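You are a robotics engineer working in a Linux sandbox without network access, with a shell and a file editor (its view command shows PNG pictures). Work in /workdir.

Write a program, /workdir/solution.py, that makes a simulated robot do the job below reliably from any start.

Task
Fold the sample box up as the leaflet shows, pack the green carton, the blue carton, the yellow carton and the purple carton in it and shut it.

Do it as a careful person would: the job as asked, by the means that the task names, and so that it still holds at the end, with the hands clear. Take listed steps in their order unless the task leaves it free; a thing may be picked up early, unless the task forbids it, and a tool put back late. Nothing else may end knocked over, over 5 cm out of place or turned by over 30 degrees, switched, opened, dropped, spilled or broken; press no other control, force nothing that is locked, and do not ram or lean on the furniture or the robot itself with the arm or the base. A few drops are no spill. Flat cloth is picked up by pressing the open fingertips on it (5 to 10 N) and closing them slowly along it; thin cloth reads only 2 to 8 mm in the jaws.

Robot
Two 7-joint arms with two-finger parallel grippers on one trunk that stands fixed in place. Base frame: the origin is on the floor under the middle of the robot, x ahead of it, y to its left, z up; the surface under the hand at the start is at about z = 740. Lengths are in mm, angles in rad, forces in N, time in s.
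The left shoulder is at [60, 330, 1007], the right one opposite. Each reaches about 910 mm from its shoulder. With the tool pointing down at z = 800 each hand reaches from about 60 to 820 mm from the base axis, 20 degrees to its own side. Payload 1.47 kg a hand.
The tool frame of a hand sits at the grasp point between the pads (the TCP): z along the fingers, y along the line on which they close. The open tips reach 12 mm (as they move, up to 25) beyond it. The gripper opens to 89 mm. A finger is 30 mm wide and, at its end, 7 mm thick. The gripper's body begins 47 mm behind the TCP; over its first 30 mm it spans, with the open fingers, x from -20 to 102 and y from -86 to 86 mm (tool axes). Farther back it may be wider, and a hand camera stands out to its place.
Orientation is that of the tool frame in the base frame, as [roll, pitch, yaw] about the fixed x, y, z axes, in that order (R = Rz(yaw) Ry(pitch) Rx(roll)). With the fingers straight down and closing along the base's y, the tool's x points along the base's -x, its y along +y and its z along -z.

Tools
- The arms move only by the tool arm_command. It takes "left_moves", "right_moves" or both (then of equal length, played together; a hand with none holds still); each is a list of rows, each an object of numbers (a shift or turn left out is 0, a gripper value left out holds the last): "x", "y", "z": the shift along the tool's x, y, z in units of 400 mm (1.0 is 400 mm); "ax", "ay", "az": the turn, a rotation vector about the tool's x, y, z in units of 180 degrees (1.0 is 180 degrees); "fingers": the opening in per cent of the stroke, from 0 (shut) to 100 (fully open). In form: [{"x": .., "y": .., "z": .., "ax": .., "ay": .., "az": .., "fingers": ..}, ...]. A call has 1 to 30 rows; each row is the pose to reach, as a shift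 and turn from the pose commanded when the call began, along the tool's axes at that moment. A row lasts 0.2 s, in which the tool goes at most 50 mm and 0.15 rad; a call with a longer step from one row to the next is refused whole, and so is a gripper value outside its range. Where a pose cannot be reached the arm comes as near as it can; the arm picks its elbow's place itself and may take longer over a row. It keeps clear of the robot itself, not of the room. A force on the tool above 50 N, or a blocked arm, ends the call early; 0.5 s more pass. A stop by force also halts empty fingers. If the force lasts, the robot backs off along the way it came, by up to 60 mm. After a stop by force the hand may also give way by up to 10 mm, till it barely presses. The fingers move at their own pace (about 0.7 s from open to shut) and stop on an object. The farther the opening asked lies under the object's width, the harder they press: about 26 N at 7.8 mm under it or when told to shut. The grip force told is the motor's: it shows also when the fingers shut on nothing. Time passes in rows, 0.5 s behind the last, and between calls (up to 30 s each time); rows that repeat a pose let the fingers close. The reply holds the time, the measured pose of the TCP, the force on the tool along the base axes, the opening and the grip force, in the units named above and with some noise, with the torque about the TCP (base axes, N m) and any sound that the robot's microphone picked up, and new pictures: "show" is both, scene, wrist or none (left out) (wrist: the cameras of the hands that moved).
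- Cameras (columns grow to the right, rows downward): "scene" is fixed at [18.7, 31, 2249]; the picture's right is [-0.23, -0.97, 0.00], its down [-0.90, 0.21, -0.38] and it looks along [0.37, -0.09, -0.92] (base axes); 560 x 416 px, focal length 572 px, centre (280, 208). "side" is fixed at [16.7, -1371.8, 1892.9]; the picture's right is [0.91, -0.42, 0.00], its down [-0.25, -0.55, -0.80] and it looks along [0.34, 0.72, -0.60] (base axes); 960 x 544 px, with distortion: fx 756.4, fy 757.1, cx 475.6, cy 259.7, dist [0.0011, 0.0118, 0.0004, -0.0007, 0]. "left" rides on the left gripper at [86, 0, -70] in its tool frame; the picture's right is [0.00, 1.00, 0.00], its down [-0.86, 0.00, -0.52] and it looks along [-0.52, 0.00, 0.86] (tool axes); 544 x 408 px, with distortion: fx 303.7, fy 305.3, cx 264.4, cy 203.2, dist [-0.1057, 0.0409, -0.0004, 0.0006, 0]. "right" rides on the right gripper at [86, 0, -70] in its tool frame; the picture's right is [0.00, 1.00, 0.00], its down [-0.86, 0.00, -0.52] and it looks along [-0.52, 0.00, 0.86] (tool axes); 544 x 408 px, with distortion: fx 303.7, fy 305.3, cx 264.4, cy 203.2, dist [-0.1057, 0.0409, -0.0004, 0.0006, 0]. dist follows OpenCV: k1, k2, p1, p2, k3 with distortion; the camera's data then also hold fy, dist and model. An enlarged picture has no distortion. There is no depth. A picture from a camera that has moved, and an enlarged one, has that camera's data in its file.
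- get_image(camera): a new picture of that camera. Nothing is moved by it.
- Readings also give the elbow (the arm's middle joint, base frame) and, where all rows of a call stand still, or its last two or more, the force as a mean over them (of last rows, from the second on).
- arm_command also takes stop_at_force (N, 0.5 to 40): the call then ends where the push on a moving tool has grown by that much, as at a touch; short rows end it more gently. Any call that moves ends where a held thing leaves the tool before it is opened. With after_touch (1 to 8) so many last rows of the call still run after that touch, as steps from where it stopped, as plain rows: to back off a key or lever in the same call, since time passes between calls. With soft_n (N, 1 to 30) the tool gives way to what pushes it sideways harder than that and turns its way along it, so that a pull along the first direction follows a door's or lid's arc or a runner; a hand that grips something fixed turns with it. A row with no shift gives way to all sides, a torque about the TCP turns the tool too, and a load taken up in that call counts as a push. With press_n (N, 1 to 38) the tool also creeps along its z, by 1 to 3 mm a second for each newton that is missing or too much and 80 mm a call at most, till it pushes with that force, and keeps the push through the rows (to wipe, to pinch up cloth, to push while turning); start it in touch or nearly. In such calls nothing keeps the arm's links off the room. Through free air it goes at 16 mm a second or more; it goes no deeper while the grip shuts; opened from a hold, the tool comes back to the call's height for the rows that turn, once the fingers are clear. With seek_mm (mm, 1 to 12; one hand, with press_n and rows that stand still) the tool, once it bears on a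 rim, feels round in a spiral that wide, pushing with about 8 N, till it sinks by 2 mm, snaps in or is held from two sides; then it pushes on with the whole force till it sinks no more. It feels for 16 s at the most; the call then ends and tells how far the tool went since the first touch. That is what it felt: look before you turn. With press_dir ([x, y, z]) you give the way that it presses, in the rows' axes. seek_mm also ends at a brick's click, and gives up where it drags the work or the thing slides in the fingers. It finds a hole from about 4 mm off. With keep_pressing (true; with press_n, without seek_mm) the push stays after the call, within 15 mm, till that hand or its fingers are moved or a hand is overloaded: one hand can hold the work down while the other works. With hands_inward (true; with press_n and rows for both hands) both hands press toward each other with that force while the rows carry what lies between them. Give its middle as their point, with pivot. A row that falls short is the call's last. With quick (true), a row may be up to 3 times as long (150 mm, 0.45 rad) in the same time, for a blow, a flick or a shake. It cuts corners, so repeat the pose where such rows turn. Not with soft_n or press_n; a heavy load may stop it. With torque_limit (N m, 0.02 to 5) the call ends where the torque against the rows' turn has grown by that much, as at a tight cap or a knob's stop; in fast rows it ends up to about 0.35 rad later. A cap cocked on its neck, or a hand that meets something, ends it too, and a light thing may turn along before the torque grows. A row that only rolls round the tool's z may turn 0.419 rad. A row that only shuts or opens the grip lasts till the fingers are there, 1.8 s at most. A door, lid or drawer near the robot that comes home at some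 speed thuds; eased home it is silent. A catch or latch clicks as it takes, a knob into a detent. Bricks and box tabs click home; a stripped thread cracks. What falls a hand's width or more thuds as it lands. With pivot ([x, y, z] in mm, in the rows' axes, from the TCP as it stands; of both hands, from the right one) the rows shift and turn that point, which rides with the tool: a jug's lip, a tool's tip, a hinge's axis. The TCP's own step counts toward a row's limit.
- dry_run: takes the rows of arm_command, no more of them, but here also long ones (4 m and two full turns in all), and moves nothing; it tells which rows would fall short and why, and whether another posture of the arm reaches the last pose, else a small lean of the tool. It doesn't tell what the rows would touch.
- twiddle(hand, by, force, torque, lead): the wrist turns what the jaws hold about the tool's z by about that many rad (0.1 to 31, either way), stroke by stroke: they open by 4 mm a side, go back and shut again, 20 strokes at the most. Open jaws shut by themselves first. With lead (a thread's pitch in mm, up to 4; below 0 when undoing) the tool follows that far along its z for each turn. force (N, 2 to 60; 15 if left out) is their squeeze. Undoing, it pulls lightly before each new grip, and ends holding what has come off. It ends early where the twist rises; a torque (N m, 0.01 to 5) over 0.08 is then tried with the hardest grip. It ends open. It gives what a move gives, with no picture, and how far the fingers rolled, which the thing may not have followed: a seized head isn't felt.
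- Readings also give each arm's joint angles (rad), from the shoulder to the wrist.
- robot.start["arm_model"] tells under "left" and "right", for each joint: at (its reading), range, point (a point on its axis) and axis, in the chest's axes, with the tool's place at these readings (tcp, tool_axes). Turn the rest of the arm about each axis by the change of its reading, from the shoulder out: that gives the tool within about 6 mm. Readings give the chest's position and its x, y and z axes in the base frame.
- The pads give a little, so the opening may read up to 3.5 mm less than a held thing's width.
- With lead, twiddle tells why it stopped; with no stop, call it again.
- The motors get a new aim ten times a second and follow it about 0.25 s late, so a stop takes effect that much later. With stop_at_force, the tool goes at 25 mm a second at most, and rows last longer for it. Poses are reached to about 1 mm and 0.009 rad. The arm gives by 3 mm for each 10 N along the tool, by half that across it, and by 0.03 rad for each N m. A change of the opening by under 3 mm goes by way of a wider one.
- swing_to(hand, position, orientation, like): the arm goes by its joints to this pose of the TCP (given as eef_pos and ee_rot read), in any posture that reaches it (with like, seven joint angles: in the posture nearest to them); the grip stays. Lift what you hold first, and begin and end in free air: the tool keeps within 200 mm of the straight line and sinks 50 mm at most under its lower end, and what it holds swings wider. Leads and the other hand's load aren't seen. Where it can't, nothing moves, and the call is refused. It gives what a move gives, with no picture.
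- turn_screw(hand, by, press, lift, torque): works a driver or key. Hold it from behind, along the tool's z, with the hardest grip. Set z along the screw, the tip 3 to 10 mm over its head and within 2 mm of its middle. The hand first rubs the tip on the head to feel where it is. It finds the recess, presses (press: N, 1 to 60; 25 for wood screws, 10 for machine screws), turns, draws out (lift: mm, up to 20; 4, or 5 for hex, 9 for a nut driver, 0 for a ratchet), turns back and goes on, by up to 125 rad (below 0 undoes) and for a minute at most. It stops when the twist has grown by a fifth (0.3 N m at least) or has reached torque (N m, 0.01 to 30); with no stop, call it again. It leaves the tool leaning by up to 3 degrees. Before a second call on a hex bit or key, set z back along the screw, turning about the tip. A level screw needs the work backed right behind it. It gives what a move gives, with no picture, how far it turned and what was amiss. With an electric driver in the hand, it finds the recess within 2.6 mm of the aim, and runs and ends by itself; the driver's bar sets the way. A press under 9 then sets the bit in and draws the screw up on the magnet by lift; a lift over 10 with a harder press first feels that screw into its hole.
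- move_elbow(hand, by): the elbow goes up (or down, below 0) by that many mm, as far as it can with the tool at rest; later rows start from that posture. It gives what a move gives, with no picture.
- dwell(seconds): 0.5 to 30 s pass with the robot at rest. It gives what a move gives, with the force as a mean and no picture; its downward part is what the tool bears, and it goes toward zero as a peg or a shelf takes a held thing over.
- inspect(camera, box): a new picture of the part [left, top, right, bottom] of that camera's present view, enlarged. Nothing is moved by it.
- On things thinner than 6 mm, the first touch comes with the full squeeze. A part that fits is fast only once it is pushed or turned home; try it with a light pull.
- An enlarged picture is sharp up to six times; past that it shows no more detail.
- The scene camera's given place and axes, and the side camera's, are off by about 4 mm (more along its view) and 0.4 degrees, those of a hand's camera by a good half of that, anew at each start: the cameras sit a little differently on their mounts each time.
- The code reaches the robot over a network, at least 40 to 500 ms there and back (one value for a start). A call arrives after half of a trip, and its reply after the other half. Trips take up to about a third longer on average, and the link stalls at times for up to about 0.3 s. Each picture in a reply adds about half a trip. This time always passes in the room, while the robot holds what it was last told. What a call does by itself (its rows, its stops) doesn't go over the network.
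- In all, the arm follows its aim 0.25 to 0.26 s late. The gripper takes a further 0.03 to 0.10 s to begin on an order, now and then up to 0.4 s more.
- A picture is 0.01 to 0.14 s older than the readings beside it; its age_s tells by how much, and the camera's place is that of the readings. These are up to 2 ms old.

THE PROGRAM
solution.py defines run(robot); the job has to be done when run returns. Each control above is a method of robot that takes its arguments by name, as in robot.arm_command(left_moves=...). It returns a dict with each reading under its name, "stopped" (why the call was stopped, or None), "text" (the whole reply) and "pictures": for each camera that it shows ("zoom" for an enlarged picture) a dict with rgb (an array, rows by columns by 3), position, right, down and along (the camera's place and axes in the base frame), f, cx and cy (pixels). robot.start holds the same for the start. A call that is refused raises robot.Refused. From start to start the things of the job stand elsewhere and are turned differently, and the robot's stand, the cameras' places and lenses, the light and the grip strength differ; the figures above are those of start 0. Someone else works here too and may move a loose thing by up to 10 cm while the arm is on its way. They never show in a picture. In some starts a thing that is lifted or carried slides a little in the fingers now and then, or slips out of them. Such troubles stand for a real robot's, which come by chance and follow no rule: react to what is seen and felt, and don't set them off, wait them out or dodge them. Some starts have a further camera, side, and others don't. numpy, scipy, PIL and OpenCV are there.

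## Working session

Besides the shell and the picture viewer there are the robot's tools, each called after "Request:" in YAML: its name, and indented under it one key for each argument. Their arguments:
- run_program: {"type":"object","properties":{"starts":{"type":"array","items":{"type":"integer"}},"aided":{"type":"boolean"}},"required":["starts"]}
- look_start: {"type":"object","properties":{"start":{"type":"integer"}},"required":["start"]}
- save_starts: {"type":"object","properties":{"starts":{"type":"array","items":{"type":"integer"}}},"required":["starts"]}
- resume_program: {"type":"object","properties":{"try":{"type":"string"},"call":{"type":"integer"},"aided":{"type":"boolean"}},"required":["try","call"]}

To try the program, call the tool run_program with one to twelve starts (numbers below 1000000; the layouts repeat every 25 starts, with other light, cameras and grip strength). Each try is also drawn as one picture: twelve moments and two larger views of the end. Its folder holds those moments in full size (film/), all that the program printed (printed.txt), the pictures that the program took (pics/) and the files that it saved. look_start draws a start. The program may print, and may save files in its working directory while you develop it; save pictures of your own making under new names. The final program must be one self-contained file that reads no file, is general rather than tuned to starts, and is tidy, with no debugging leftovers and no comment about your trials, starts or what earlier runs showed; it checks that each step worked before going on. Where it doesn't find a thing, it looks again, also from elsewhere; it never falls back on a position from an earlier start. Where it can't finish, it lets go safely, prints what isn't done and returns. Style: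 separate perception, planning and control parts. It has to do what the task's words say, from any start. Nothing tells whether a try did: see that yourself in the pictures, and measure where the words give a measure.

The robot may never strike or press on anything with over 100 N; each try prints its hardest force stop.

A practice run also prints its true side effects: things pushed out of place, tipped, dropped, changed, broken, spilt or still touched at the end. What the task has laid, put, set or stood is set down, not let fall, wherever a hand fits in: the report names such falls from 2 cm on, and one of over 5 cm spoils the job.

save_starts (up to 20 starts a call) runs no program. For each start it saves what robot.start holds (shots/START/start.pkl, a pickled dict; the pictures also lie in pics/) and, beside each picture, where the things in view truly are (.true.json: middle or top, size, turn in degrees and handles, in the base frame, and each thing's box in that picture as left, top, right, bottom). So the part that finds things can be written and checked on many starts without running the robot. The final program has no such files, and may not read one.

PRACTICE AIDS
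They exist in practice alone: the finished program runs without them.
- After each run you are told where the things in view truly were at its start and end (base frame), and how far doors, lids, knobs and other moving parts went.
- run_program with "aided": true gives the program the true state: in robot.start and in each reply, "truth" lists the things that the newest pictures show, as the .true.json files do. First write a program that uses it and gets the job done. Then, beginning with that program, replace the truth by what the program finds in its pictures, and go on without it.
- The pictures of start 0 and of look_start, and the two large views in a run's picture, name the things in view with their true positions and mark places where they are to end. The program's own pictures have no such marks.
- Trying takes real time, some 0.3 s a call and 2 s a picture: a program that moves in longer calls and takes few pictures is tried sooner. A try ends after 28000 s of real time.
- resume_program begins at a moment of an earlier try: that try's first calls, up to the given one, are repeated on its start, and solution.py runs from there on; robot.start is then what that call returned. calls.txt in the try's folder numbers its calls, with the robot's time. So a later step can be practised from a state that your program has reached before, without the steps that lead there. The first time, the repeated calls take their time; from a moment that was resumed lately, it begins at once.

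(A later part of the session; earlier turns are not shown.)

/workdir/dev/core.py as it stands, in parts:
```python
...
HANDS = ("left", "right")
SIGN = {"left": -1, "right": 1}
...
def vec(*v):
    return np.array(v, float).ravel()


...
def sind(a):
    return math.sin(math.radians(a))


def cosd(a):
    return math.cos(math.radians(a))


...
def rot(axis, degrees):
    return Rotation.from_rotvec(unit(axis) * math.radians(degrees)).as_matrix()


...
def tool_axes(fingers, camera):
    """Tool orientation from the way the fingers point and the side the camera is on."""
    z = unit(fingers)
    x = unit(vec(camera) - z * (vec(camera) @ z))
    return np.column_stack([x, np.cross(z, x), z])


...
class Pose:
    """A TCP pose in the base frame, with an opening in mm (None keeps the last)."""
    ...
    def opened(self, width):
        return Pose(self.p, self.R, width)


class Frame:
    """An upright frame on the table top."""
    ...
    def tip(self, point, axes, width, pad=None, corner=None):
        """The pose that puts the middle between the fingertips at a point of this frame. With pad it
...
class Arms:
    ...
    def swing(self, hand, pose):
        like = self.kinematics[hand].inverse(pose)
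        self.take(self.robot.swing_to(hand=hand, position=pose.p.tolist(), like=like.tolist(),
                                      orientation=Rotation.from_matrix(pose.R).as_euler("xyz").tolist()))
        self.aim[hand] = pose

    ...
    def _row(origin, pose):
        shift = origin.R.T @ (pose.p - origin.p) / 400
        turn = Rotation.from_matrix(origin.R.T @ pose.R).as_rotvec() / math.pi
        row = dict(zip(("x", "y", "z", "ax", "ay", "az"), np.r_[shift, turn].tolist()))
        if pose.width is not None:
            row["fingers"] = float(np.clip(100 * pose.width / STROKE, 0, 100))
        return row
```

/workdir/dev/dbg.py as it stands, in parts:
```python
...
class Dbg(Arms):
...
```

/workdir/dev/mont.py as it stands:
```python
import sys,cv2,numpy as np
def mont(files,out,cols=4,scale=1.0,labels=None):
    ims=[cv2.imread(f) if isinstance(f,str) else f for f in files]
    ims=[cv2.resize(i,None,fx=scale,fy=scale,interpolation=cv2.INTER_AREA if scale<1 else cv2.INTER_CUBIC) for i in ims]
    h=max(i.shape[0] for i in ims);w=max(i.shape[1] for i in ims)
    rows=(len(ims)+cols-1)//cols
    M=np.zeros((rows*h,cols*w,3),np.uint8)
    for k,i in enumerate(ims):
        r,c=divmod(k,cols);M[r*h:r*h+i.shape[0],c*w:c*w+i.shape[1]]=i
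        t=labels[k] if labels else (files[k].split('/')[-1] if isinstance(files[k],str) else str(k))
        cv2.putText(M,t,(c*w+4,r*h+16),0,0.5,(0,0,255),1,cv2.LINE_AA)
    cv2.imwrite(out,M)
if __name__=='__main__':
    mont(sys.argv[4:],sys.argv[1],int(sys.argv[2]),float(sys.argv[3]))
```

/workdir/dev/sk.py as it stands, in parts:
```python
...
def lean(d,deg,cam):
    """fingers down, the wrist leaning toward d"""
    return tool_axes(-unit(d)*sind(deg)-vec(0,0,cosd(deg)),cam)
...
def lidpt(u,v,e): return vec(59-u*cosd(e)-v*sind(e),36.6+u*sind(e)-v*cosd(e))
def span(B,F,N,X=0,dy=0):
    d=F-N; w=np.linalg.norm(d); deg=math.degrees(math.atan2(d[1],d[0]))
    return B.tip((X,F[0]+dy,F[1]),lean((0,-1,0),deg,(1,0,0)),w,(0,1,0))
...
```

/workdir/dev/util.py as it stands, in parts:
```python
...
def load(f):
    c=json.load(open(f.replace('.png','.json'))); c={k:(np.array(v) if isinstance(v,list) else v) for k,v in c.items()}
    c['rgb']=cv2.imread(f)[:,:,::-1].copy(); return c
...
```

```bash
cd /workdir && sed -n 251,440p dev/sk.py; echo ------; cat dev/e1_full.py; echo -----; cat dev/e1.py; echo ----; cat dev/dbg.py; cat dev/b.sh; cat /tmp/t3.py; cat dev/t_cal.py
```

```text
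    def U(a,r=88): return B.tip((X,59+r*cosd(a)+1.5*sind(a),36.5+r*sind(a)-1.5*cosd(a)),lean(out,0,(1,0,0)),70,out)
    g.move({h:[B.tip((150,120,170),lean(out,0,(1,0,0)),70),T(16,-16,110),T(16,-16)]},rest=1); sync(g,h)
    g.move({h:[T(16,7)]},step=5); g.st(B,'edge',h,out)
    g.move({h:[T(a,8*(1-a/150),-6*a/90) for a in (20,25,32,40,48,56,64,72,80,86)]},step=22,rest=1); g.st(B,'up',h,out); g.look(B,' ',at=(0,100,80))
    g.move({h:[U(a) for a in (100,110,120)]},step=15,rest=1); g.st(B,'120',h,out); g.look(B,' ',at=(0,30,60))
    g.move({h:[U(a) for a in (128,135)]},step=15,rest=1); g.st(B,'135',h,out); g.look(B,' ',at=(0,30,60))
    for a in (150,160,168,174,180,184):
        g.move({h:U(a)},step=6,rest=1); g.st(B,str(a),h,out); g.look(B,' ',at=(0,0,40),half=170)
    g.take(g.robot.dwell(seconds=10))
    for a in (180,175,165,150):
        g.move({h:U(a)},step=4,rest=2); g.st(B,str(a),h,out); g.look(B,' ',at=(0,0,40),half=170)
def flap2(g,B,X=70,final=128):
    h='right'; out=vec(0,1,0)
    T=lambda a,w=45,r=22,deg=6,x=35:B.tip((x,202.1+r*cosd(a)+1.5*sind(a),1.5+r*sind(a)-1.5*cosd(a)),lean(out,deg,(1,0,0)),w,out)
    g.move({h:g.aim[h].opened(14)})
    g.move({h:[T(90,15,8,0,X),T(90,30,14,0,X),T(90,45,18,0,X),T(90,45,18,6)]},step=15)
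    g.move({h:[T(a) for a in np.linspace(100,final,4)]},step=8,rest=1)
    g.st(B,'over',h,out); g.look(B,' ',at=(0,200,20),half=150)
    g.move({h:[T(100,r=24),T(70,r=28),T(50,r=36),T(70,r=70)]},step=12); g.look(B,' rest',at=(0,200,20),half=150)
def lidpt(u,v,e): return vec(59-u*cosd(e)-v*sind(e),36.6+u*sind(e)-v*cosd(e))
def span(B,F,N,X=0,dy=0):
    d=F-N; w=np.linalg.norm(d); deg=math.degrees(math.atan2(d[1],d[0]))
    return B.tip((X,F[0]+dy,F[1]),lean((0,-1,0),deg,(1,0,0)),w,(0,1,0))
def shut(g,B,X=0):
    h='right'; out=vec(0,1,0)
    def T(a,p,dz=0): return B.tip((X,60.5+141*cosd(a)-p,1.5+141*sind(a)-14+dz),lean(out,6*max(0,1-a/50),(1,0,0)),76,out)
    def U(e,r=88,w=76): F=lidpt(r,-1.5,e); return span(B,F,F-vec(w,0))
    g.move({h:[B.tip((150,120,170),lean(out,0,(1,0,0)),76),T(16,-26,110),T(16,-26)]},rest=1); sync(g,h)
    g.move({h:[T(16,7)]},step=6); g.st(B,'edge',h,out); g.look(B,' ',at=(0,100,80))
    g.move({h:[T(a,8*(1-a/150),-6*a/90) for a in (20,25,32,40,48,56,64,72,80,86)]},step=22,rest=1); g.st(B,'up',h,out); g.look(B,' ',at=(0,100,80))
    g.move({h:[U(e,r) for e,r in ((80,86),(70,86),(60,86),(50,86),(40,86),(30,86),(21,86))]},step=12,rest=1); g.st(B,'21',h,out); g.look(B,' ',at=(0,0,40),half=170)
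    if abs(g.box().x-B.x)>8: return
    B=g.box()
    AL=lean((-1,0,0),30,(0,1,0)); S=lambda x,y,z:B.tip((x,y,z),AL,0,corner=(0,-1,0))
    print(g.move({'left':[S(-150,110,130),S(-40,85,50),S(12,72,14)]},rest=1)); sync(g,'left')
    print(g.move({'left':S(12,60.5,14)},step=4,rest=1)); g.st(B,'stop',h,out); g.look(B,' ',at=(0,0,40),half=170)
    def G(e,u,v=15): return span(B,lidpt(70,-1.5,e),lidpt(u,v,e))
    print(g.move({h:[G(21,146,0),G(21,135,15),G(21,122)]},step=8,rest=1)); g.st(B,'near',h,-out); g.look(B,' ',at=(0,0,40),half=170)
    u=100
    for i in range(3):
        print(g.move({h:G(21,u)},step=4,rest=2)); g.st(B,'push %.1f'%u,h,-out); g.look(B,' ',at=(0,0,40),half=170)
        back=B.from_base(g.fingertip('left'))[1]-15-60.5
        err=B.from_base(g.fingertip(h,B.R@-out))[1]-back-lidpt(106,15,21)[0]; print('back',back,'err',err)
        if abs(err)<1: break
        u+=1.6*err
    for e in (15,11):
        print(g.move({h:G(e,u)},step=4,rest=1)); g.st(B,'down',h,-out); g.look(B,' ',at=(0,0,40),half=170)
    print(g.move({h:[G(11,u+8),G(11,125,8),U(11,80,60),U(11,88)]},step=5,rest=1)); g.st(B,'let',h,out); g.look(B,' ',at=(0,0,40),half=170)
    for e in (4,-2,-6):
        print(g.move({h:U(e)},step=4,rest=1)); g.st(B,str(e),h,out); g.look(B,' ',at=(0,0,40),half=170)
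    g.take(g.robot.dwell(seconds=10))
    g.move({h:U(15)},step=4,rest=2); g.look(B,'off',at=(0,0,40),half=170)
    g.move({'left':[S(12,75,14),S(-60,90,100),S(-220,60,170)]},step=25); g.look(B,'off',at=(0,0,40),half=170)
def chain3(g,B,s=1,push=9):
    h=HAND_AT[s]; out=vec(s*sind(12),cosd(12),0); cam=vec(s*cosd(12),-sind(12),0); r=134.5
    def Q(x,y,z,deg=0,side=0,w=50): return B.tip((s*x,y,z),rot((0,1,0),s*side)@lean(out,deg,cam),w,out,(-s,0,0))
    def T(a,p,dz=0): return Q(112-0.25*max(p,0),59+r*cosd(a)-p,r*sind(a)+dz,6*max(0,1-a/50),15*max(0,a-40)/42)
    g.move({h:[T(0,-9,90),T(0,-9,8)]},rest=1); sync(g,h)
    g.move({h:[T(0,-9,-1.5),T(0,push,-1.5)]},step=4,rest=2); g.st(B,'edge',h,out)
    P=lambda a:T(a,push*(1-a/100),-18*(a/90)**2)
    g.move({h:[P(a) for a in (1,3,6,10,15,20,26,32,38,44,50,58,66,74)]},step=20,rest=2); g.st(B,'lifted',h,out); g.look(B,' ',at=(0,100,80))
    W=lambda y,z,x=106:Q(x,y,z,0,15)
    g.move({h:[W(98,90,109),W(96,62,108)]},step=15,rest=1); g.st(B,'deep',h,out); g.look(B,' ',at=(0,100,80))
    g.move({h:[W(80,64),W(62,70),W(44,73)]},step=8,rest=5); g.st(B,'wall',h,out); g.look(B,' ',at=(0,100,80))
    g.move({h:[W(70,76),W(100,85),W(130,90),W(130,110,180)]},step=30); g.look(B,' rest',at=(0,100,80))
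def flap1(g,B,X=70):
    h='right'; out=vec(0,1,0)
    Q=lambda y,z,w,deg=0,x=X:B.tip((x,y,z),lean(-out,deg,(1,0,0)),w,out)
    g.move({h:[Q(222,140,85,0,170),Q(222,140,85),Q(222,72,85)]},rest=1); sync(g,h)
    g.move({h:[Q(y,z,85) for y,z in ((195,76),(172,92),(148,106),(120,118),(90,123),(62,124))]},step=25,rest=1); g.look(B,' upright',at=(0,100,80))
    g.move({h:[Q(62,124,w) for w in (60,40,20,8,0)]},rest=3); g.st(B,'pinch',h); g.look(B,' ',at=(0,100,80))
    print(g.move({h:Q(40,124,0,10)},step=3,rest=10,press_n=7,press_dir=[0,0,-1])); g.st(B,'pull',h); g.look(B,' ',at=(0,100,80)); sync(g,h)
    g.move({h:g.aim[h].opened(14)}); g.move({h:Q(62,132,40)},step=12,rest=1); sync(g,h); g.st(B,'open',h,out); g.look(B,' ',at=(0,100,80))
    g.move({h:[Q(62,132,w) for w in (40,20,8,0)]},rest=3); g.st(B,'pinch',h); g.look(B,' ',at=(0,100,80))
    def F(a):
        r=141-17*sind(a)**2; return Q(59+r*cosd(a),9+r*sind(a),0)
    g.move({h:[F(a) for a in np.linspace(88,0,9)[1:]]},step=30,rest=1); g.st(B,'down',h); g.look(B,' ',at=(0,130,30))
def shut(g,B,X=22):
    h='right'; out=vec(0,1,0)
    def T(a,p,dz=0): return B.tip((X,60.5+141*cosd(a)-p,1.5+141*sind(a)-14+dz),lean(out,6*max(0,1-a/50),(1,0,0)),70,out)
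    def U(e,r=86,w=62): F=lidpt(r,-1.5,e); return span(B,F,F-vec(w,0),X)
    AF=rot((1,0,0),12)@lean((-1,0,0),25,(0,-1,0)); S=lambda x,y,z:B.tip((x,y,z),AF,0,corner=(0,1,0))
    print(g.move({h:[B.tip((150,120,170),lean(out,0,(1,0,0)),76),T(16,-26,110),T(16,-26)],
            'left':[B.tip((-170,-70,150),lean((1,0,0),0,(1,0,0)),0),S(-50,-75,90),S(-15,-70,26)]},rest=1)); sync(g,h,'left')
    print(g.move({h:[T(16,7)],'left':S(-15,-62,26)},step=6)); g.st(B,'edge',h,out); g.look(B,' ',at=(0,100,80))
    print(g.move({h:[T(a,8*(1-a/150),-6*a/90) for a in (20,25,32,40,48,56,64,72,80,86)]},step=22,rest=1)); g.st(B,'up',h,out); g.look(B,' ',at=(0,100,80))
    for es in ((80,70,60),(50,40),(30,21)):
        print(g.move({h:[U(e) for e in es]},step=12,rest=1)); g.st(B,str(es),h,out); g.look(B,' ',at=(0,0,40),half=170)
    if abs(g.box().x-B.x)>12: return
    AL=lean((-1,0,0),30,(0,1,0)); S2=lambda x,y,z:B.tip((x,y,z),AL,0,corner=(0,-1,0))
    print(g.move({'left':[S(-20,-72,30),S(-120,-80,110),B.tip((-230,-20,170),lean((1,0,0),0,(1,0,0)),0),S2(-150,110,130),S2(-40,85,50),S2(X+12,72,14)]},rest=1)); sync(g,'left')
    g.look(B,' ',at=(0,0,40),half=170); B=g.box()
    print(g.move({'left':S2(X+12,60.5,14)},step=4,rest=1)); g.st(B,'stop',h,out); g.look(B,' ',at=(0,0,40),half=170)
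    def G(e,u,v=15): return span(B,lidpt(70,-1.5,e),lidpt(u,v,e),X)
    print(g.move({h:[G(21,146,0),G(21,135,15),G(21,122)]},step=8,rest=1)); g.st(B,'near',h,-out); g.look(B,' ',at=(0,0,40),half=170)
    u=98
    for i in range(3):
        print(g.move({h:G(21,u)},step=4,rest=2)); g.st(B,'push %.1f'%u,h,-out); g.look(B,' ',at=(0,0,40),half=170)
        back=B.from_base(g.fingertip('left'))[1]-15-60.5
        err=B.from_base(g.fingertip(h,B.R@-out))[1]-back-lidpt(106,15,21)[0]; print('back',back,'err',err)
        if abs(err)<1: break
        u+=1.6*err
    for e in (15,11):
        print(g.move({h:G(e,u)},step=4,rest=1)); g.st(B,'down',h,-out); g.look(B,' ',at=(0,0,40),half=170)
    print(g.move({h:[G(11,u+8),G(11,125,8),U(11,80,60),U(11,88)]},step=5,rest=1)); g.st(B,'let',h,out); g.look(B,' ',at=(0,0,40),half=170)
    for e in (4,-2,-6):
        print(g.move({h:U(e)},step=4,rest=1)); g.st(B,str(e),h,out); g.look(B,' ',at=(0,0,40),half=170)
        if g.force(h)[2]>12: break
    g.take(g.robot.dwell(seconds=10))
    g.move({h:U(15)},step=4,rest=2); g.look(B,'off',at=(0,0,40),half=170)
    g.move({'left':[S2(X+12,75,14),S2(-60,90,100),S2(-220,60,170)]},step=25); g.look(B,'off',at=(0,0,40),half=170)
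PRESS={}
def press(g,B,h,at,A,N=24,z0=110,z=3):
    out=-A[:,2]*vec(1,1,0); z=z+15*abs(A[2,0])*0.6
    g.move({h:[B.tip((*at,z0),A,0),B.tip((*at,z+11),A,0)]},rest=1); sync(g,h)
    P=lambda n:B.tip(vec(*at,z)+n*(0.27*out+vec(0,-0.17,-0.58)),A,0)
    g.move({h:[P(0),P(0.7*N)]},step=5,rest=2); PRESS[h]=[P,0.7*N]; HELD[h]=P(-3)
    harder(g,B,h,N)
def harder(g,B,h,N):
    P,n=PRESS[h]; n+=N-g.force(h)[2]
    g.move({h:P(n)},step=4,rest=2); PRESS[h][1]=n
    g.st(B,'hold',h); print('  n',n)
def shut(g,B,X=22):
    h='right'; out=vec(0,1,0)
    def T(a,p,dz=0): return B.tip((X,60.5+141*cosd(a)-p,1.5+141*sind(a)-14+dz),lean(out,6*max(0,1-a/50),(1,0,0)),70,out)
    def U(e,r=86,w=62): F=lidpt(r,-1.5,e); return span(B,F,F-vec(w,0),X)
    AF=rot((1,0,0),12)@lean((-1,0,0),25,(0,-1,0)); S=lambda x,y,z:B.tip((x,y,z),AF,0,corner=(0,1,0))
    g.move({h:[B.tip((150,120,170),lean(out,0,(1,0,0)),76),T(16,-26,110),T(16,-26)],
            'left':[B.tip((-170,-70,150),lean((1,0,0),0,(1,0,0)),0),S(-50,-75,90),S(-15,-70,26)]},rest=1); sync(g,h,'left')
    g.move({h:[T(16,7)],'left':S(-15,-62,26)},step=6); g.st(B,'edge',h,out)
    g.move({h:[T(a,8*(1-a/150),-6*a/90) for a in (20,25,32,40,48,56,64,72,80,86)]},step=22,rest=1); g.st(B,'up',h,out)
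    g.move({h:[U(e) for e in (80,70,60,50,40,30,21)]},step=12,rest=1); g.st(B,'arc',h,out)
    AL=lean((-1,0,0),30,(0,1,0)); S2=lambda x,y,z:B.tip((x,y,z),AL,0,corner=(0,-1,0))
    g.move({'left':[S(-20,-72,30),S(-120,-80,110),B.tip((-230,-20,170),lean((1,0,0),0,(1,0,0)),0),S2(-150,110,130),S2(-40,85,50),S2(X+12,72,14)]},rest=1); sync(g,'left')
    g.look(B,' ',at=(0,0,40),half=170); B=g.box()
    g.move({'left':S2(X+12,60.5,14)},step=4,rest=1); g.st(B,'stop',h,out)
    def G(e,u,v=15): return span(B,lidpt(70,-1.5,e),lidpt(u,v,e),X)
    W=35.
    def H(e,N):
        d=vec(N)-lidpt(0,-1.5,e); u0=d@vec(-cosd(e),sind(e)); v0=d@vec(-sind(e),-cosd(e))
        return span(B,lidpt(u0-math.sqrt(W*W-v0*v0),-1.5,e),vec(N),X).opened(W)
    g.move({h:[G(21,146,0),G(21,135,15),G(21,122)]},step=8,rest=1); g.st(B,'near',h,-out)
    u=100.5
    g.move({h:[G(21,112),H(21,lidpt(u,15,21))]},step=4,rest=2); g.st(B,'push',h,-out); g.look(B,' ',at=(0,0,40),half=170)
    g.move({h:[H(15,lidpt(u,15,15)),H(11,lidpt(u,15,11))]},step=4,rest=1); g.st(B,'down',h,-out); g.look(B,' ',at=(0,0,40),half=170)
    for e,N in ((8,(-45,40.5)),(6,(-54,41.5)),(3,(-57,45)),(0,(-57,47)),(-3,(-57,45)),(-6,(-57,42))):
        g.move({h:H(e,N)},step=4,rest=1); g.st(B,str(e),h,out); g.look(B,' ',at=(0,0,40),half=170)
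        if g.force(h)[2]>14: break
    g.take(g.robot.dwell(seconds=5))
    g.move({h:g.aim[h].shifted(0,0,25)},step=4,rest=2); g.look(B,'off',at=(0,0,40),half=170)
    g.move({'left':[S2(X+12,75,14),S2(-60,90,100),S2(-220,60,170)]},step=25); g.look(B,'off',at=(0,0,40),half=170)
def shut(g,B,X=22):
    h='right'; out=vec(0,1,0)
    def T(a,p,dz=0): return B.tip((X,60.5+141*cosd(a)-p,1.5+141*sind(a)-14+dz),lean(out,6*max(0,1-a/50),(1,0,0)),70,out)
    def U(e,r=86,w=62): F=lidpt(r,-1.5,e); return span(B,F,F-vec(w,0),X)
    AF=rot((1,0,0),12)@lean((-1,0,0),25,(0,-1,0)); S=lambda x,y,z:B.tip((x,y,z),AF,0,corner=(0,1,0))
    g.move({h:[B.tip((150,120,170),lean(out,0,(1,0,0)),76),T(16,-26,110),T(16,-26)],
            'left':[B.tip((-170,-70,150),lean((1,0,0),0,(1,0,0)),0),S(-50,-75,90),S(-15,-70,26)]},rest=1); sync(g,h,'left')
    g.move({h:[T(16,7)],'left':S(-15,-62,26)},step=6); g.st(B,'edge',h,out)
    g.move({h:[T(a,8*(1-a/150),-6*a/90) for a in (20,25,32,40,48,56,64,72,80,86)]},step=22,rest=1); g.st(B,'up',h,out)
    g.move({h:[U(e) for e in (80,70,60,50,40,30,21)]},step=12,rest=1); g.st(B,'arc',h,out)
    AL=lean((-1,0,0),30,(0,1,0)); S2=lambda x,y,z:B.tip((x,y,z),AL,0,corner=(0,-1,0))
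    g.move({'left':[S(-20,-72,30),S(-120,-80,110),B.tip((-230,-20,170),lean((1,0,0),0,(1,0,0)),0),S2(-150,110,130),S2(-40,85,50),S2(X+12,72,14)]},rest=1); sync(g,'left')
    g.look(B,' ',at=(0,0,40),half=170); B=g.box()
    g.move({'left':S2(X+12,60.5,14)},step=4,rest=1); g.st(B,'stop',h,out)
    def G(e,u,v=15): return span(B,lidpt(70,-1.5,e),lidpt(u,v,e),X)
    W=38.
    def H(e,N,dy=0):
        d=vec(N)-lidpt(0,-1.5,e); u0=d@vec(-cosd(e),sind(e)); v0=d@vec(-sind(e),-cosd(e))
        return span(B,lidpt(u0-math.sqrt(W*W-v0*v0),-1.5,e),vec(N),X,dy).opened(W)
    g.move({h:[G(21,146,0),G(21,135,18),H(21,lidpt(122,18,21))]},step=8,rest=1); g.st(B,'near',h,-out)
    u=103.5; dy=2
    for i in range(3):
        g.move({h:H(21,lidpt(u,18,21),dy),'left':S2(X+12,58.5,14)},step=4,rest=2); g.st(B,'push',h,-out); g.look(B,' ',at=(0,0,40),half=170)
        back=B.from_base(g.fingertip('left'))[1]-15-60.5
        err=lidpt(u,18,21)[0]+back-B.from_base(g.fingertip(h,B.R@-out))[1]; print('back',back,'err',err)
        if abs(err)<1: break
        dy+=err
    g.move({h:[H(16,lidpt(u,18,16),dy),H(12.5,lidpt(u,18,12.5),dy)]},step=4,rest=1); g.st(B,'down',h,-out); g.look(B,' ',at=(0,0,40),half=170)
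    for e,N in ((9,(-47,41)),(6,(-54,41.5)),(3,(-57,45)),(0,(-57,47)),(-3,(-57,45)),(-6,(-57,42))):
        g.move({h:H(e,N,dy*(e>7)),'left':S2(X+12,58.5 if e>7 else 60,14)},step=4,rest=1); g.st(B,str(e),h,out); g.look(B,' ',at=(0,0,40),half=170)
        if g.force(h)[2]>14: break
    g.take(g.robot.dwell(seconds=5))
    g.move({h:g.aim[h].shifted(0,0,25)},step=4,rest=2); g.look(B,'off',at=(0,0,40),half=170)
    g.move({'left':[S2(X+12,75,14),S2(-60,90,100),S2(-220,60,170)]},step=25); g.look(B,'off',at=(0,0,40),half=170)
------

def run(robot):
    g=Dbg(robot); B=g.box()
    seat(g,B)
    g.move({'right':B.tip((150,0,110),lean((1,0,0),0,(0,1,0)),50)})
    unhold2(g,B,'left'); AL=lean((-1,0,0),12,(-1,0,0))
    press(g,B,'left',(-30,-22),AL,30,90); g.look(B,'held'); B=g.box()
    chain2(g,B); B=g.box(); flap1(g,B)
    if g.width('right')<0.5: return
    release(g,B,'left',110); g.look(B,'free',at=(0,100,30))
    press(g,B,'left',(-55,135),AL,14,110); g.look(B,'held',at=(0,100,30))
    flap2(g,B)
    harder(g,B,'left',31)
    wing(g,B,1,165); g.look(B,'wing',at=(0,100,30))
    press(g,B,'right',(50,140),lean((1,0,0),12,(1,0,0)),32,90)
    release(g,B,'left',90)
    wing(g,B,-1,168); g.look(B,'wing',at=(0,100,30))
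    up(g,'left',120); release(g,B,'right',110); g.look(B,'free',at=(0,100,30)); B=g.box()
    if min(g.truth[k]['now'] for k in ('left lid wing','right lid wing'))<80: return
    g.move({'right':B.tip((260,-20,170),lean((1,0,0),0,(0,1,0)),80),'left':B.tip((-260,-20,170),lean((1,0,0),0,(0,1,0)),80)})
    g.pic('scene'); g.look(B,'free'); B=g.box()
    for name,X,Y in (('green',-47,29),('blue',-47,-15),('yellow',47,29),('purple',47,-15)):
        pack(g,B,name,X,Y); B=g.box()
    print('CLOSE',g.reading['time_s'])
    shut(g,B)
    g.move({'right':g.aim['right'].shifted(0,0,100)}); g.move({'right':g.aim['right'].shifted(0,-250,0)}); g.take(robot.dwell(seconds=30)); g.look(B,"end",at=(0,0,20),half=150)
-----
def gaze(target,R,dist,width=0):
    return Pose(vec(target)-dist*(R@vec(-sind(17),0,cosd(17)))-R@vec(86,0,-70),R,width)
def fwd(tilt,turn=0,side=0):
    return rot_z(turn)@rot((1,0,0),side)@tool_axes((sind(tilt),0,-cosd(tilt)),(1,0,0))
def run(robot):
    g=Dbg(robot)
    for h in HANDS:
        try: g.swing(h,Pose((380,-SIGN[h]*330,1100),fwd(17)))
        except robot.Refused as e: print('refused',e)
    print('t',g.reading['time_s'])
    for x,t in ((390,17),(680,32)):
        print(g.move({h:gaze((x,-SIGN[h]*170,740),fwd(t),520) for h in HANDS},rest=1))
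        g.pic('left'); g.pic('right')
    B=g.box(); c=B.to_base((0,47,0)); print('B',B.x,B.y,B.yaw)
    for h in HANDS:
        s=SIGN[h]; o=HAND_AT[-s]
        print(g.move({o:Pose((380,s*360,1050),fwd(0),0)}))
        for R,d in ((fwd(17),450),(fwd(0,s*80),400),(fwd(5,-s*45,s*20),330),(fwd(35,s*20),300)):
            print(g.move({h:gaze(c,R,d)},rest=1),np.round(g.reading[h+'_joint angles'],2).tolist()); g.pic(h)
        g.move({h:Pose((380,-s*360,1050),fwd(0),0)})
    print('t',g.reading['time_s'])
    import json
    json.dump(g.truth,open('truth.json','w'))
----

np.set_printoptions(precision=1, suppress=True, linewidth=200)
class Dbg(Arms):
    def __init__(s,robot):
        s.truth={}; s.cams={}; s.fresh=set()
        if 'arm_model' not in robot.start: robot.start['arm_model']=_AM
        Arms.__init__(s,robot); s.take(robot.start)
        if not s.truth: s.pic('scene')
    def take(s,r):
        Arms.take(s,r)
        if r.get('truth'): s.truth.update({t['name'].replace('sample box ',''):t for t in r['truth']}); s.fresh={t['name'].replace('sample box ','') for t in r['truth']}
        for c,p in r.get('pictures',{}).items():
            if c!='zoom': s.cams[c]=p
        known=('time_s','left_','right_','chest','left joints','right joints')
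        for l in r['text'].split('\n'):
            if not l.startswith(known) and 'times; it has' not in l and 'stops so far' not in l and l.strip() and l.strip()!='taken': print('   !',l[:260])
        return r
    def zoom(s,cam,p,half):
        if cam not in s.cams: s.take(s.robot.get_image(camera=cam))
        c=s.cams[cam]
        d=np.asarray(p)-c['position']; z=d@c['along']
        u=c['cx']+c['f']*(d@c['right'])/z; v=c['cy']+c['f']*(d@c['down'])/z; k=c['f']*half/z
        H,W=c['rgb'].shape[:2]; kv=k*H/W
        return s.take(s.robot.inspect(camera=cam,box=[int(max(0,u-k)),int(max(0,v-kv)),int(min(W,u+k)),int(min(H,v+kv))]))
    def pic(s,cam): return s.take(s.robot.get_image(camera=cam))
    def ang(s):
        ab=lambda k:''.join(w[0] for w in k.split()) if k!='lid' else 'lid'
        return ' '.join(f"{ab(k)}={t['now']:.0f}" for k,t in s.truth.items() if 'now' in t and k in s.fresh)
    def box(s):
        t=s.truth['sample box']; c=vec(*t['centre'][:2]); y0=t['yaw']
        P=[((0,0),c)]
        for k,p in (('left side',(-106.5,0)),('right side',(106.5,0)),('front wall',(0,-59)),('back wall',(0,59))):
            if k in s.fresh: P.append((p,vec(*s.truth[k]['pivot'][:2])))
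        f=lambda v:np.r_[np.concatenate([rot_z(v[2])[:2,:2]@vec(p)+v[:2]-q for p,q in P]),v[2]-y0]
        return Frame(*least_squares(f,[c[0],c[1],y0]).x)
    def st(s,B,tag,h,pad=None):
        o='left' if h=='right' else 'right'
        print(tag,'tip',B.from_base(s.fingertip(h,None if pad is None else B.R@vec(pad))),'F',s.force(h)@B.R,'w',s.width(h),'Fo',s.force(o)@B.R,'o',B.from_base(s.fingertip(o)))
    def look(s,B,tag,cam='side',at=(0,30,30),half=230):
        s.zoom(cam,B.to_base(at),half); t=s.truth['sample box']; print(tag,s.ang(),'box',t['centre'],t['yaw'],t['tilt'])

_AM={'left': {'at': [0.67387, -0.28397, -0.2597, 2.21814, -0.07714, 1.19956, -2.68885], 'range': [[-3.05433, 3.05433], [-2.02458, 2.05949], [-3.05433, 3.05433], [-0.05236, 3.15905], [-3.05433, 3.05433], [-1.65806, 3.10669], [-3.05433, 3.05433]], 'point': [[60.0, 330.0, 0.0], [60.0, 330.0, 0.0], [-4.1, 381.2, 281.3], [42.3, 361.4, 295.5], [357.2, 215.0, 243.2], [357.2, 215.0, 243.2], [425.6, 181.8, 146.2]], 'axis': [[0.0, 0.0, -1.0], [0.624, 0.7814, 0.0], [0.2189, -0.1748, -0.96], [0.4105, 0.909, -0.0719], [-0.8382, 0.4072, 0.3629], [0.437, 0.8995, 0.0], [0.0001, 0.0, 1.0]], 'slides': [False, False, False, False, False, False, False], 'tcp': [425.6, 181.8, -3.6], 'tool_axes': [[-1.0, -0.0005, 0.0001], [-0.0005, 1.0, 0.0], [-0.0001, 0.0, -1.0]]}, 'right': {'at': [-0.65677, 0.13317, -0.05812, 1.76296, 0.0082, 1.24564, 2.42444], 'range': [[-3.05433, 3.05433], [-2.02458, 2.05949], [-3.05433, 3.05433], [-0.05236, 3.15905], [-3.05433, 3.05433], [-1.65806, 3.10669], [-3.05433, 3.05433]], 'point': [[60.0, -330.0, 0.0], [60.0, -330.0, 0.0], [90.8, -353.8, 290.4], [130.1, -387.9, 283.4], [393.8, -617.0, 247.5], [393.8, -617.0, 247.5], [451.1, -667.0, 150.5]], 'axis': [[0.0, 0.0, 1.0], [0.6106, 0.7919, 0.0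], [0.1051, -0.0811, 0.9911], [0.6552, 0.7554, -0.0077], [0.7142, -0.6228, -0.3193], [0.6572, 0.7537, 0.0], [0.0001, -0.0001, -1.0]], 'slides': [False, False, False, False, False, False, False], 'tcp': [451.1, -667.0, 0.7], 'tool_axes': [[-1.0, 0.0, -0.0001], [0.0, 1.0, -0.0001], [0.0001, -0.0001, -1.0]]}}
cd /workdir; cat dev/core.py dev/dbg.py dev/sk.py dev/e1.py > solution.py; python3 -m py_compile solution.py
exec(open('/workdir/dev/t_cal.py').read().split("if __name__")[0])
for d in sorted(glob.glob('/workdir/runs/043_*')):
    allv=[View(f.split('_')[-1][:-4],load(f),np.zeros(6)) for f in sorted(glob.glob(d+'/pics/*.png')) if '/000_' not in f]; views=allv[:4]
    T=json.load(open(d+'/truth.json')); B=truth_frame(d); t=time.time()
    b=Bench(views); F=search_box(views,{}); s=BoxSighting(views,F,{},{}); G=s.frame
    print(d[-7:],'bench %.0f %.0f %.0f'%(b.front,b.left,b.right),'search',vec(F.x-B.x,F.y-B.y,wrap(F.yaw-B.yaw)),'fit',vec(G.x-B.x,G.y-B.y,wrap(G.yaw-B.yaw)),s.support,'%.3f'%s.stray,'%.1fs'%(time.time()-t))
    m=calibrate_cameras(allv,G)
    for n in CARTON_TINTS:
        t=T[n+' carton']; 
        def e(vs):
            c=find_carton(vs,n,b); return None if c is None else vec(c.x-t['centre'][0],c.y-t['centre'][1],wrap(c.yaw-t['yaw'],180))
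        r=e(views); i=find_carton.info
        print('  ',n,r,'%.2f %.2f %d'%i[:3],'|',' '.join('-' if x is None else '%.1f/%.0f(%d)'%(np.hypot(*x[:2]),abs(x[2]),find_carton.info[2]) for x in (e([w]) for w in allv)))
import sys,json,glob,time
exec(open('/workdir/dev/core.py').read()); exec(open('/workdir/dev/model.py').read()); exec(open('/workdir/dev/see.py').read())
sys.path.insert(0,'/workdir/dev'); from util import load
np.set_printoptions(precision=2,suppress=True,linewidth=200)
def truth_frame(d):
    l=[x for x in open(d+'/printed.txt') if x.startswith('B ')][0].split(); return Frame(*map(float,l[1:]))
def calibrate(views,B):
    sp=vec(10,10,3,*[2,2,3,.005,.005,.005]*2)
    fr=lambda v:Frame(B.x+v[0],B.y+v[1],B.yaw+v[2])
    v,doubt,n=fit_outline(views,[w.warmth for w in views],lambda v:list(box_solids(fr(v),{}).values()),sp,reaches=(8,3,3),mounts=lambda v,w:v[3:9] if w.camera=='left' else v[9:])
    for w in views: w.mount=v[3:9] if w.camera=='left' else v[9:]
    return fr(v),v,doubt,n
if __name__=='__main__':
  RES={}
  for d in sorted(glob.glob('/workdir/runs/043_*')):
    B=truth_frame(d); t=time.time()
    views=[View(f.split('_')[-1][:-4],load(f),np.zeros(6)) for f in sorted(glob.glob(d+'/pics/*.png')) if '/000_' not in f]
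    F,v,doubt,n=calibrate(views,B); k=vec(1,1,1,57.3,57.3,57.3)
    print(d[-7:],'err',v[:3],'L',v[3:9]*k,'R',v[9:]*k,n,'%.1fs'%(time.time()-t))
    E=[]
    for w in views:
        fr=lambda v:Frame(F.x+v[0],F.y+v[1],F.yaw+v[2])
        u,db,m=fit_outline([w],[w.warmth],lambda v:list(box_solids(fr(v),{}).values()),vec(10,10,3),reaches=(4,3)); E.append(u)
        S=box_solids(F,{}); C=np.vstack(list(S.values())); c=Contour(w,list(S.values()),[True]*len(S),w.warmth,3)
        P=c.points(C); m=c.misses(C)*np.linalg.norm(P-w.position,axis=1)/304
        names=[n for n,s in S.items() for _ in s]; L=F.from_base(C)
        for (i,j),r,t_ in zip(c.ends,m,c.share.ravel()):
            a,b=sorted([tuple(np.round([abs(L[q][0]),L[q][1]],1).tolist()) for q in (i,j)])
            RES.setdefault((names[i].replace('left ','').replace('right ',''),a,b),[]).append((r,L[i][2]>1,t_))
    print('   single rms',np.sqrt((np.array(E)**2).mean(0)),'max',np.abs(E).max(0))
  for k,v in sorted(RES.items()):
    v=np.array(v); top=v[:,1]>0
    if len(v)>40: print(k,len(v),'top %.2f bottom %.2f sd %.2f'%(np.median(v[top,0]),np.median(v[~top,0]) if (~top).any() else 9,v[:,0].std()))
```

```bash
cd /workdir && ls shots/21 shots/21/pics runs | head -80; python3 - <<'E'
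import json,glob
for s in range(25):
    T={}
    for f in sorted(glob.glob(f'shots/{s}/pics/*.true.json')):
        d=json.load(open(f))
        if isinstance(d,dict): d=d.get('things',d)
        for t in d: T[t['name']]=t
    if s==21: print([ (k,{a:b for a,b in t.items() if a not in('name','box')}) for k,t in T.items() if not k.startswith('sample box ')])
    f=lambda k:'%4.0f %4.0f %4.0f'%(*T[k]['centre'][:2],T[k]['yaw']) if k in T else '--'
    print('%2d'%s,'|'.join(f(k) for k in ('sample box','green carton','blue carton','yellow carton','purple carton')), [ (k,[round(x) for x in t['centre']]) for k,t in T.items() if 'centre' in t and 'carton' not in k and 'sample box' not in k])
E
```

```text
runs:
003_start5
004_start11
005_start11
006_start11
007_start11
008_start11
009_start5
010_start11
011_start11
012_start11
013_start11
014_start11
015_start11
016_start11
017_start0
018_start0
019_start0
020_start0
021_start0
022_start0
023_start0
024_start0
025_start0
026_start0
027_start0
028_start0
029_start0
030_start0
031_start0
032_start0
033_start0
034_start0
035_start0
036_start0
037_start0
038_start0
039_start0
040_start0
041_start0
042_start0
043_start0
043_start13
043_start15
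043_start21
043_start6
043_start7

shots/21:
pics
start.pkl

shots/21/pics:
000_left.json
000_left.png
000_left.true.json
000_right.json
000_right.png
000_right.true.json
000_scene.json
000_scene.png
000_scene.true.json
000_side.json
000_side.png
000_side.true.json
 0  542   40  166| 721  269 -174| 690  185 -108| 402 -325  160| 534 -446   95 []
 1  497  -16 -104| 589  359   60| 499  359  -24| 444 -201   -6| 636 -271   81 []
 2  499   14 -168| 355  225  -40| 450  253  -64| 604 -256 -156| 437 -400 -165 [('yellow plug', [488, -556, 746]), ('blue plug', [451, -544, 746])]
 3  452   17 -110| 474  304 -178| 613  238  -61| 584 -167 -137| 642 -291 -169 []
 4  509   84  106| 356  209  -44| 564  355  145| 319 -161 -156| 355 -285  162 []
 5  640   69  125| 774  256 -131| 490  219   -8| 615 -331   86| 719 -234   11 [('red plug', [490, -506, 746]), ('white plug', [453, -494, 746]), ('green plug', [527, -482, 746])]
 6  509    2   87| 382  224   72| 493  257 -120| 569 -295   54| 478 -194 -120 []
 7  591   56  109| 636  253  -13| 477  309   62| 491 -197   11| 729 -212 -141 []
 8  444   73  -71| 402  367   86| 546  334  -12| 351 -163  176| 544 -171   76 []
 9  533  -64   -6| 462  305 -125| 299   86   61| 401 -208   83| 510 -222 -107 []
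10  545  -47  -74| 560  207  161| 579  323   61| 533 -317  -98| 627 -213  114 []
11  469   33  -87| 609  268   91| 501  304   -3| 682 -224  -24| 582 -298 -108 [('red plug', [390, -506, 746]), ('blue plug', [501, -494, 746]), ('yellow plug', [538, -506, 746]), ('black plug', [464, -482, 746])]
12  598   15  -63| 563  297   41| 785  309  -59| 578 -175   51| 621 -316   88 [('white plug', [453, -494, 746]), ('green plug', [527, -482, 746])]
13  554  138  168| 495  354   74| 394  305 -140| 467 -247   56| 345  -44   29 []
14  503    1   17| 297  118  -18| 359  295 -152| 551 -182  -78| 383 -237  -25 []
15  600 -101 -136| 594  247   14| 502  130   -5| 457 -274 -105| 789 -338  101 []
16  479 -120  -55| 387  188   95| 503  171  -22| 570 -396   98| 563 -309  -22 []
17  469  -56 -154| 437  207  157| 610  133 -146| 620 -317 -130| 656    7   36 []
18  596  -17  156| 435  176 -142| 686  222 -162| 435 -269  127| 534 -332  180 []
19  646   81  170| 508  365  177| 625  368   72| 552 -177  107| 657 -252  -46 []
20  504  -45   56| 655  122   86| 480  220  -27| 498 -388   92| 668 -326   54 []
[('sample box', {'centre': [392.0, 76.0, 742.0], 'size': [213.0, 118.0, 3.0], 'yaw': 161.0, 'tilt': 0, 'foot_top_z': [740.0, 743.0]}), ('green carton', {'centre': [610.0, 322.0, 750.0], 'size': [40.0, 70.0, 21.0], 'yaw': -50.0, 'tilt': 0, 'foot_top_z': [740.0, 761.0]}), ('blue carton', {'centre': [366.0, 302.0, 750.0], 'size': [40.0, 70.0, 21.0], 'yaw': -175.0, 'tilt': 0, 'foot_top_z': [740.0, 761.0]}), ('yellow carton', {'centre': [521.0, -268.0, 750.0], 'size': [40.0, 70.0, 21.0], 'yaw': -91.0, 'tilt': 0, 'foot_top_z': [740.0, 761.0]}), ('purple carton', {'centre': [319.0, -286.0, 750.0], 'size': [40.0, 70.0, 21.0], 'yaw': -29.0, 'tilt': 0, 'foot_top_z': [740.0, 761.0]}), ('box leaflet', {'centre': [749.0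, -64.0, 873.0], 'size': [420.0, 193.0, 265.0], 'yaw': -87.0, 'tilt': 0, 'foot_top_z': [740.0, 1005.0]})]
21  392   76  161| 610  322  -50| 366  302 -175| 521 -268  -91| 319 -286  -29 [('box leaflet', [749, -64, 873])]
22  421   94  -75| 387  315    5| 470  280   55| 484 -247  114| 696 -115  -73 []
23  597   49   76| 606  242  -95| 465  304 -130| 448 -344  -95| 609 -181   75 []
24  558  -20  -81| 674  197  159| 772  156  -33| 475 -242   95| 620 -279   35 []
```

```bash
cd /workdir && python3 dev/mont.py dev/m1.png 3 1.0 shots/21/pics/000_scene.png shots/2/pics/000_scene.png shots/4/pics/000_scene.png shots/9/pics/000_scene.png shots/14/pics/000_scene.png shots/13/pics/000_scene.png
```

```text
(no output)
```

View /workdir/dev/m1.png

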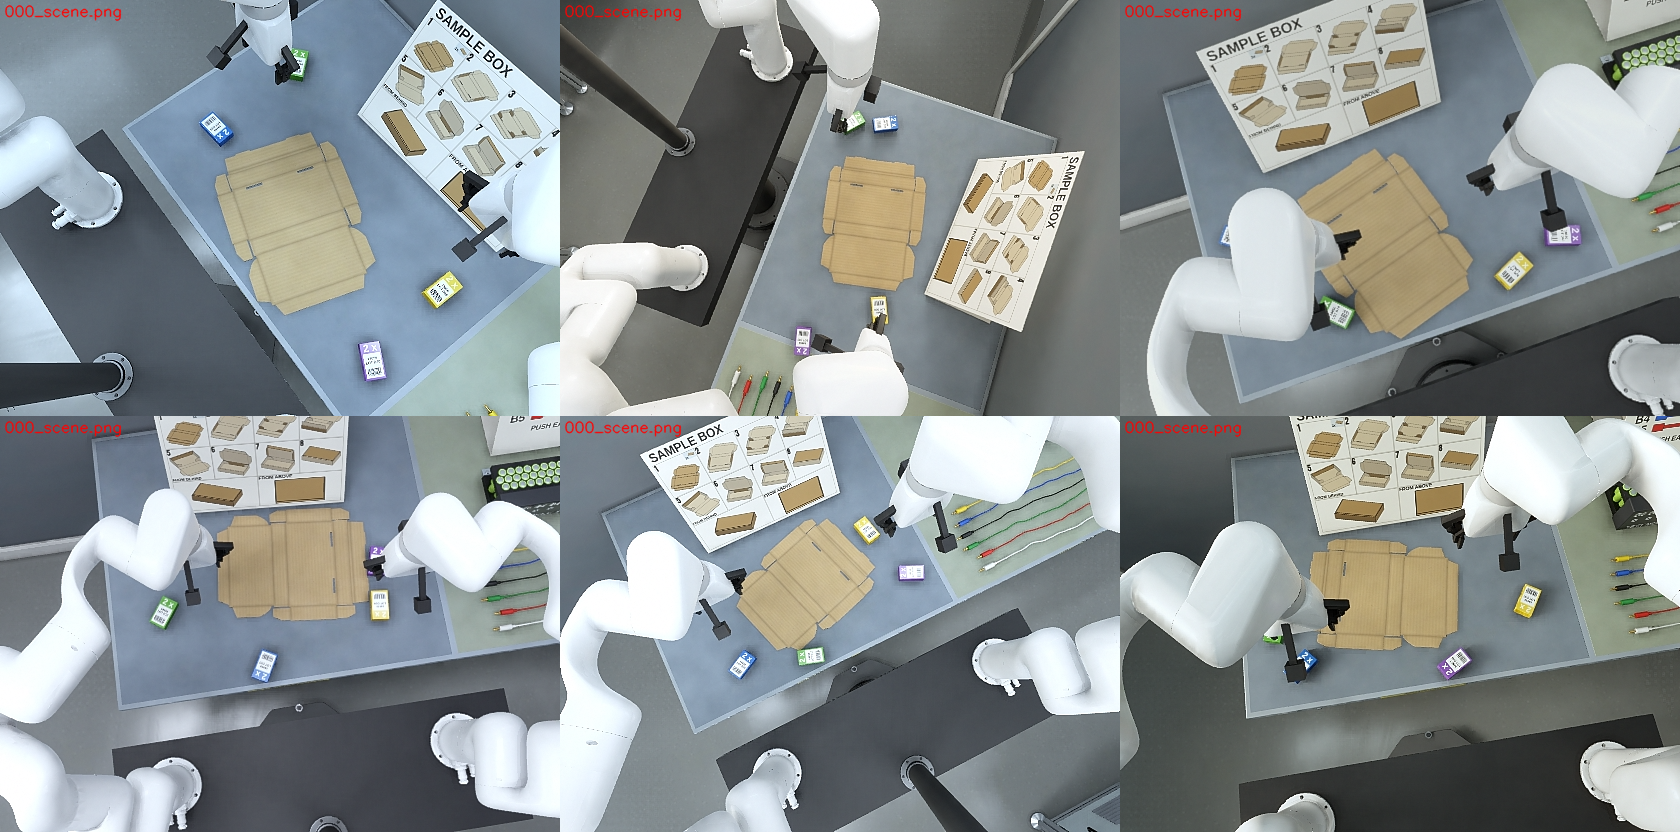

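View /workdir/shots/21/pics/000_side.png

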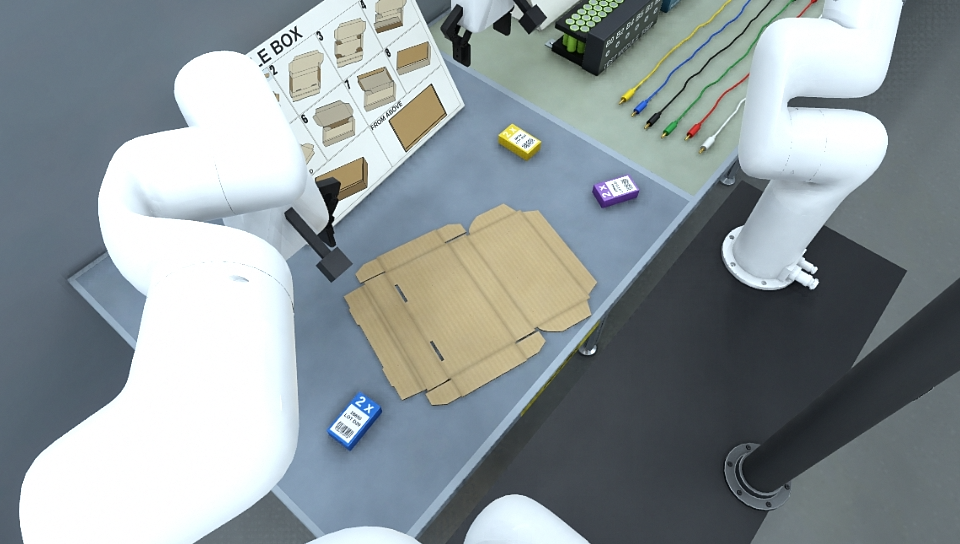

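```bash
cd /workdir && cat > dev/e1.py <<'E'
def dry(g,tag,paths):
    n=max(map(len,paths.values()))
    mv={h+'_moves':[g._row(g.aim[h],p[min(i,len(p)-1)]) for i in range(n)] for h,p in paths.items()}
    try: t=g.robot.dry_run(**mv)['text']
    except g.robot.Refused as e: t='REF '+str(e)
    print(tag,'|',' '.join(l for l in t.split('\n') if not l.startswith(('time_s','left_','right_','chest')))[:420])
def run(robot):
    g=Dbg(robot)
    for h in HANDS: g.swing(h,Pose((380,-SIGN[h]*300,950),tool_axes((0,0,-1),(1,0,0))))
    for x0,y0 in ((321,-20),(321,-70),(371,-20)):
        B=Frame(x0,y0,-90); print('--',x0,y0)
        L=[B.tip((-35,20,60),lean((-1,0,0),22,(0,1,0)),0),B.tip((-35,20,3),lean((-1,0,0),22,(0,1,0)),0)]
        T=lambda y,z,deg=15:B.tip((58,y,z),lean((0,-1,0),deg,(0,1,0)),0,corner=(0,1,0))
        dry(g,'f1',{'left':L,'right':[T(-155,90),T(-155,20),T(-146,5),T(-146,-18),T(-131,-18),T(-129,-4),T(-126,9)]})
        for cam in (-1,1):
            T=lambda y,z,deg=15:B.tip((40,y,z),lean((0,-1,0),deg,(cam,0,0)),85,(0,-1,0))
            dry(g,'f1 open %d'%cam,{'left':L,'right':[T(-140,90),T(-140,10),T(-138,0),T(-137,-6),T(-136,-12),T(-131,-12),T(-126,9)]})
        T=lambda y,z,w=50,deg=28:B.tip((50,y,z),lean((0,-1,0),deg,(-1,0,0)),w,(0,1,0))
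        dry(g,'f2',{'left':L,'right':[T(-100,110),T(-100,62),T(-75,66),T(-56,66),T(-40,60),T(-29,50),T(-24,38,46,22),T(-35,5,38,-15),T(-70,12,0,-15)]})
        AF=rot((1,0,0),12)@lean((-1,0,0),25,(0,-1,0)); S=lambda x,y,z:B.tip((x,y,z),AF,0,corner=(0,1,0))
        U=lambda e,r=86,w=62:span(B,lidpt(r,-1.5,e),lidpt(r,-1.5,e)-vec(w,0),22)
        dry(g,'arc',{'left':[B.tip((-170,-70,150),lean((1,0,0),0,(1,0,0)),0),S(-50,-75,90),S(-15,-70,26),S(-15,-62,26)],'right':[U(90),U(80),U(70),U(60),U(40),U(21)]})
        AL=lean((-1,0,0),30,(0,1,0)); S2=lambda x,y,z:B.tip((x,y,z),AL,0,corner=(0,-1,0))
        def H(e,N,W=38):
            d=vec(N)-lidpt(0,-1.5,e); u0=d@vec(-cosd(e),sind(e)); v0=d@vec(-sind(e),-cosd(e))
            return span(B,lidpt(u0-math.sqrt(W*W-v0*v0),-1.5,e),vec(N),22).opened(W)
        dry(g,'tuck',{'left':[S2(-40,85,50),S2(34,60,14)],'right':[U(21),span(B,lidpt(70,-1.5,21),lidpt(146,0,21),22),H(21,lidpt(122,18,21)),H(21,lidpt(103,18,21)),H(9,(-47,41)),H(0,(-57,47))]})
    for x0,y0 in ((497,-20),(482,-40)):
        B=Frame(x0,y0,-90); print('--',x0,y0)
        Q=lambda y,z,w,x=70:B.tip((x,y,z),lean((0,1,0),0,(1,0,0)),w,(0,1,0))
        T=lambda d,z:B.tip((35,202+d,z),lean((0,1,0),6,(1,0,0)),45,(0,1,0))
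        U=lambda y,z:B.tip((22,y,z),lean((0,1,0),4,(1,0,0)),70,(0,1,0))
        dry(g,'far',{'right':[Q(222,140,85,170),Q(222,140,85),Q(222,72,85),Q(200,9,0),T(0,20),T(24,70),U(222,136),U(222,26)]})
E
sh dev/b.sh
```

```text
(no output)
```

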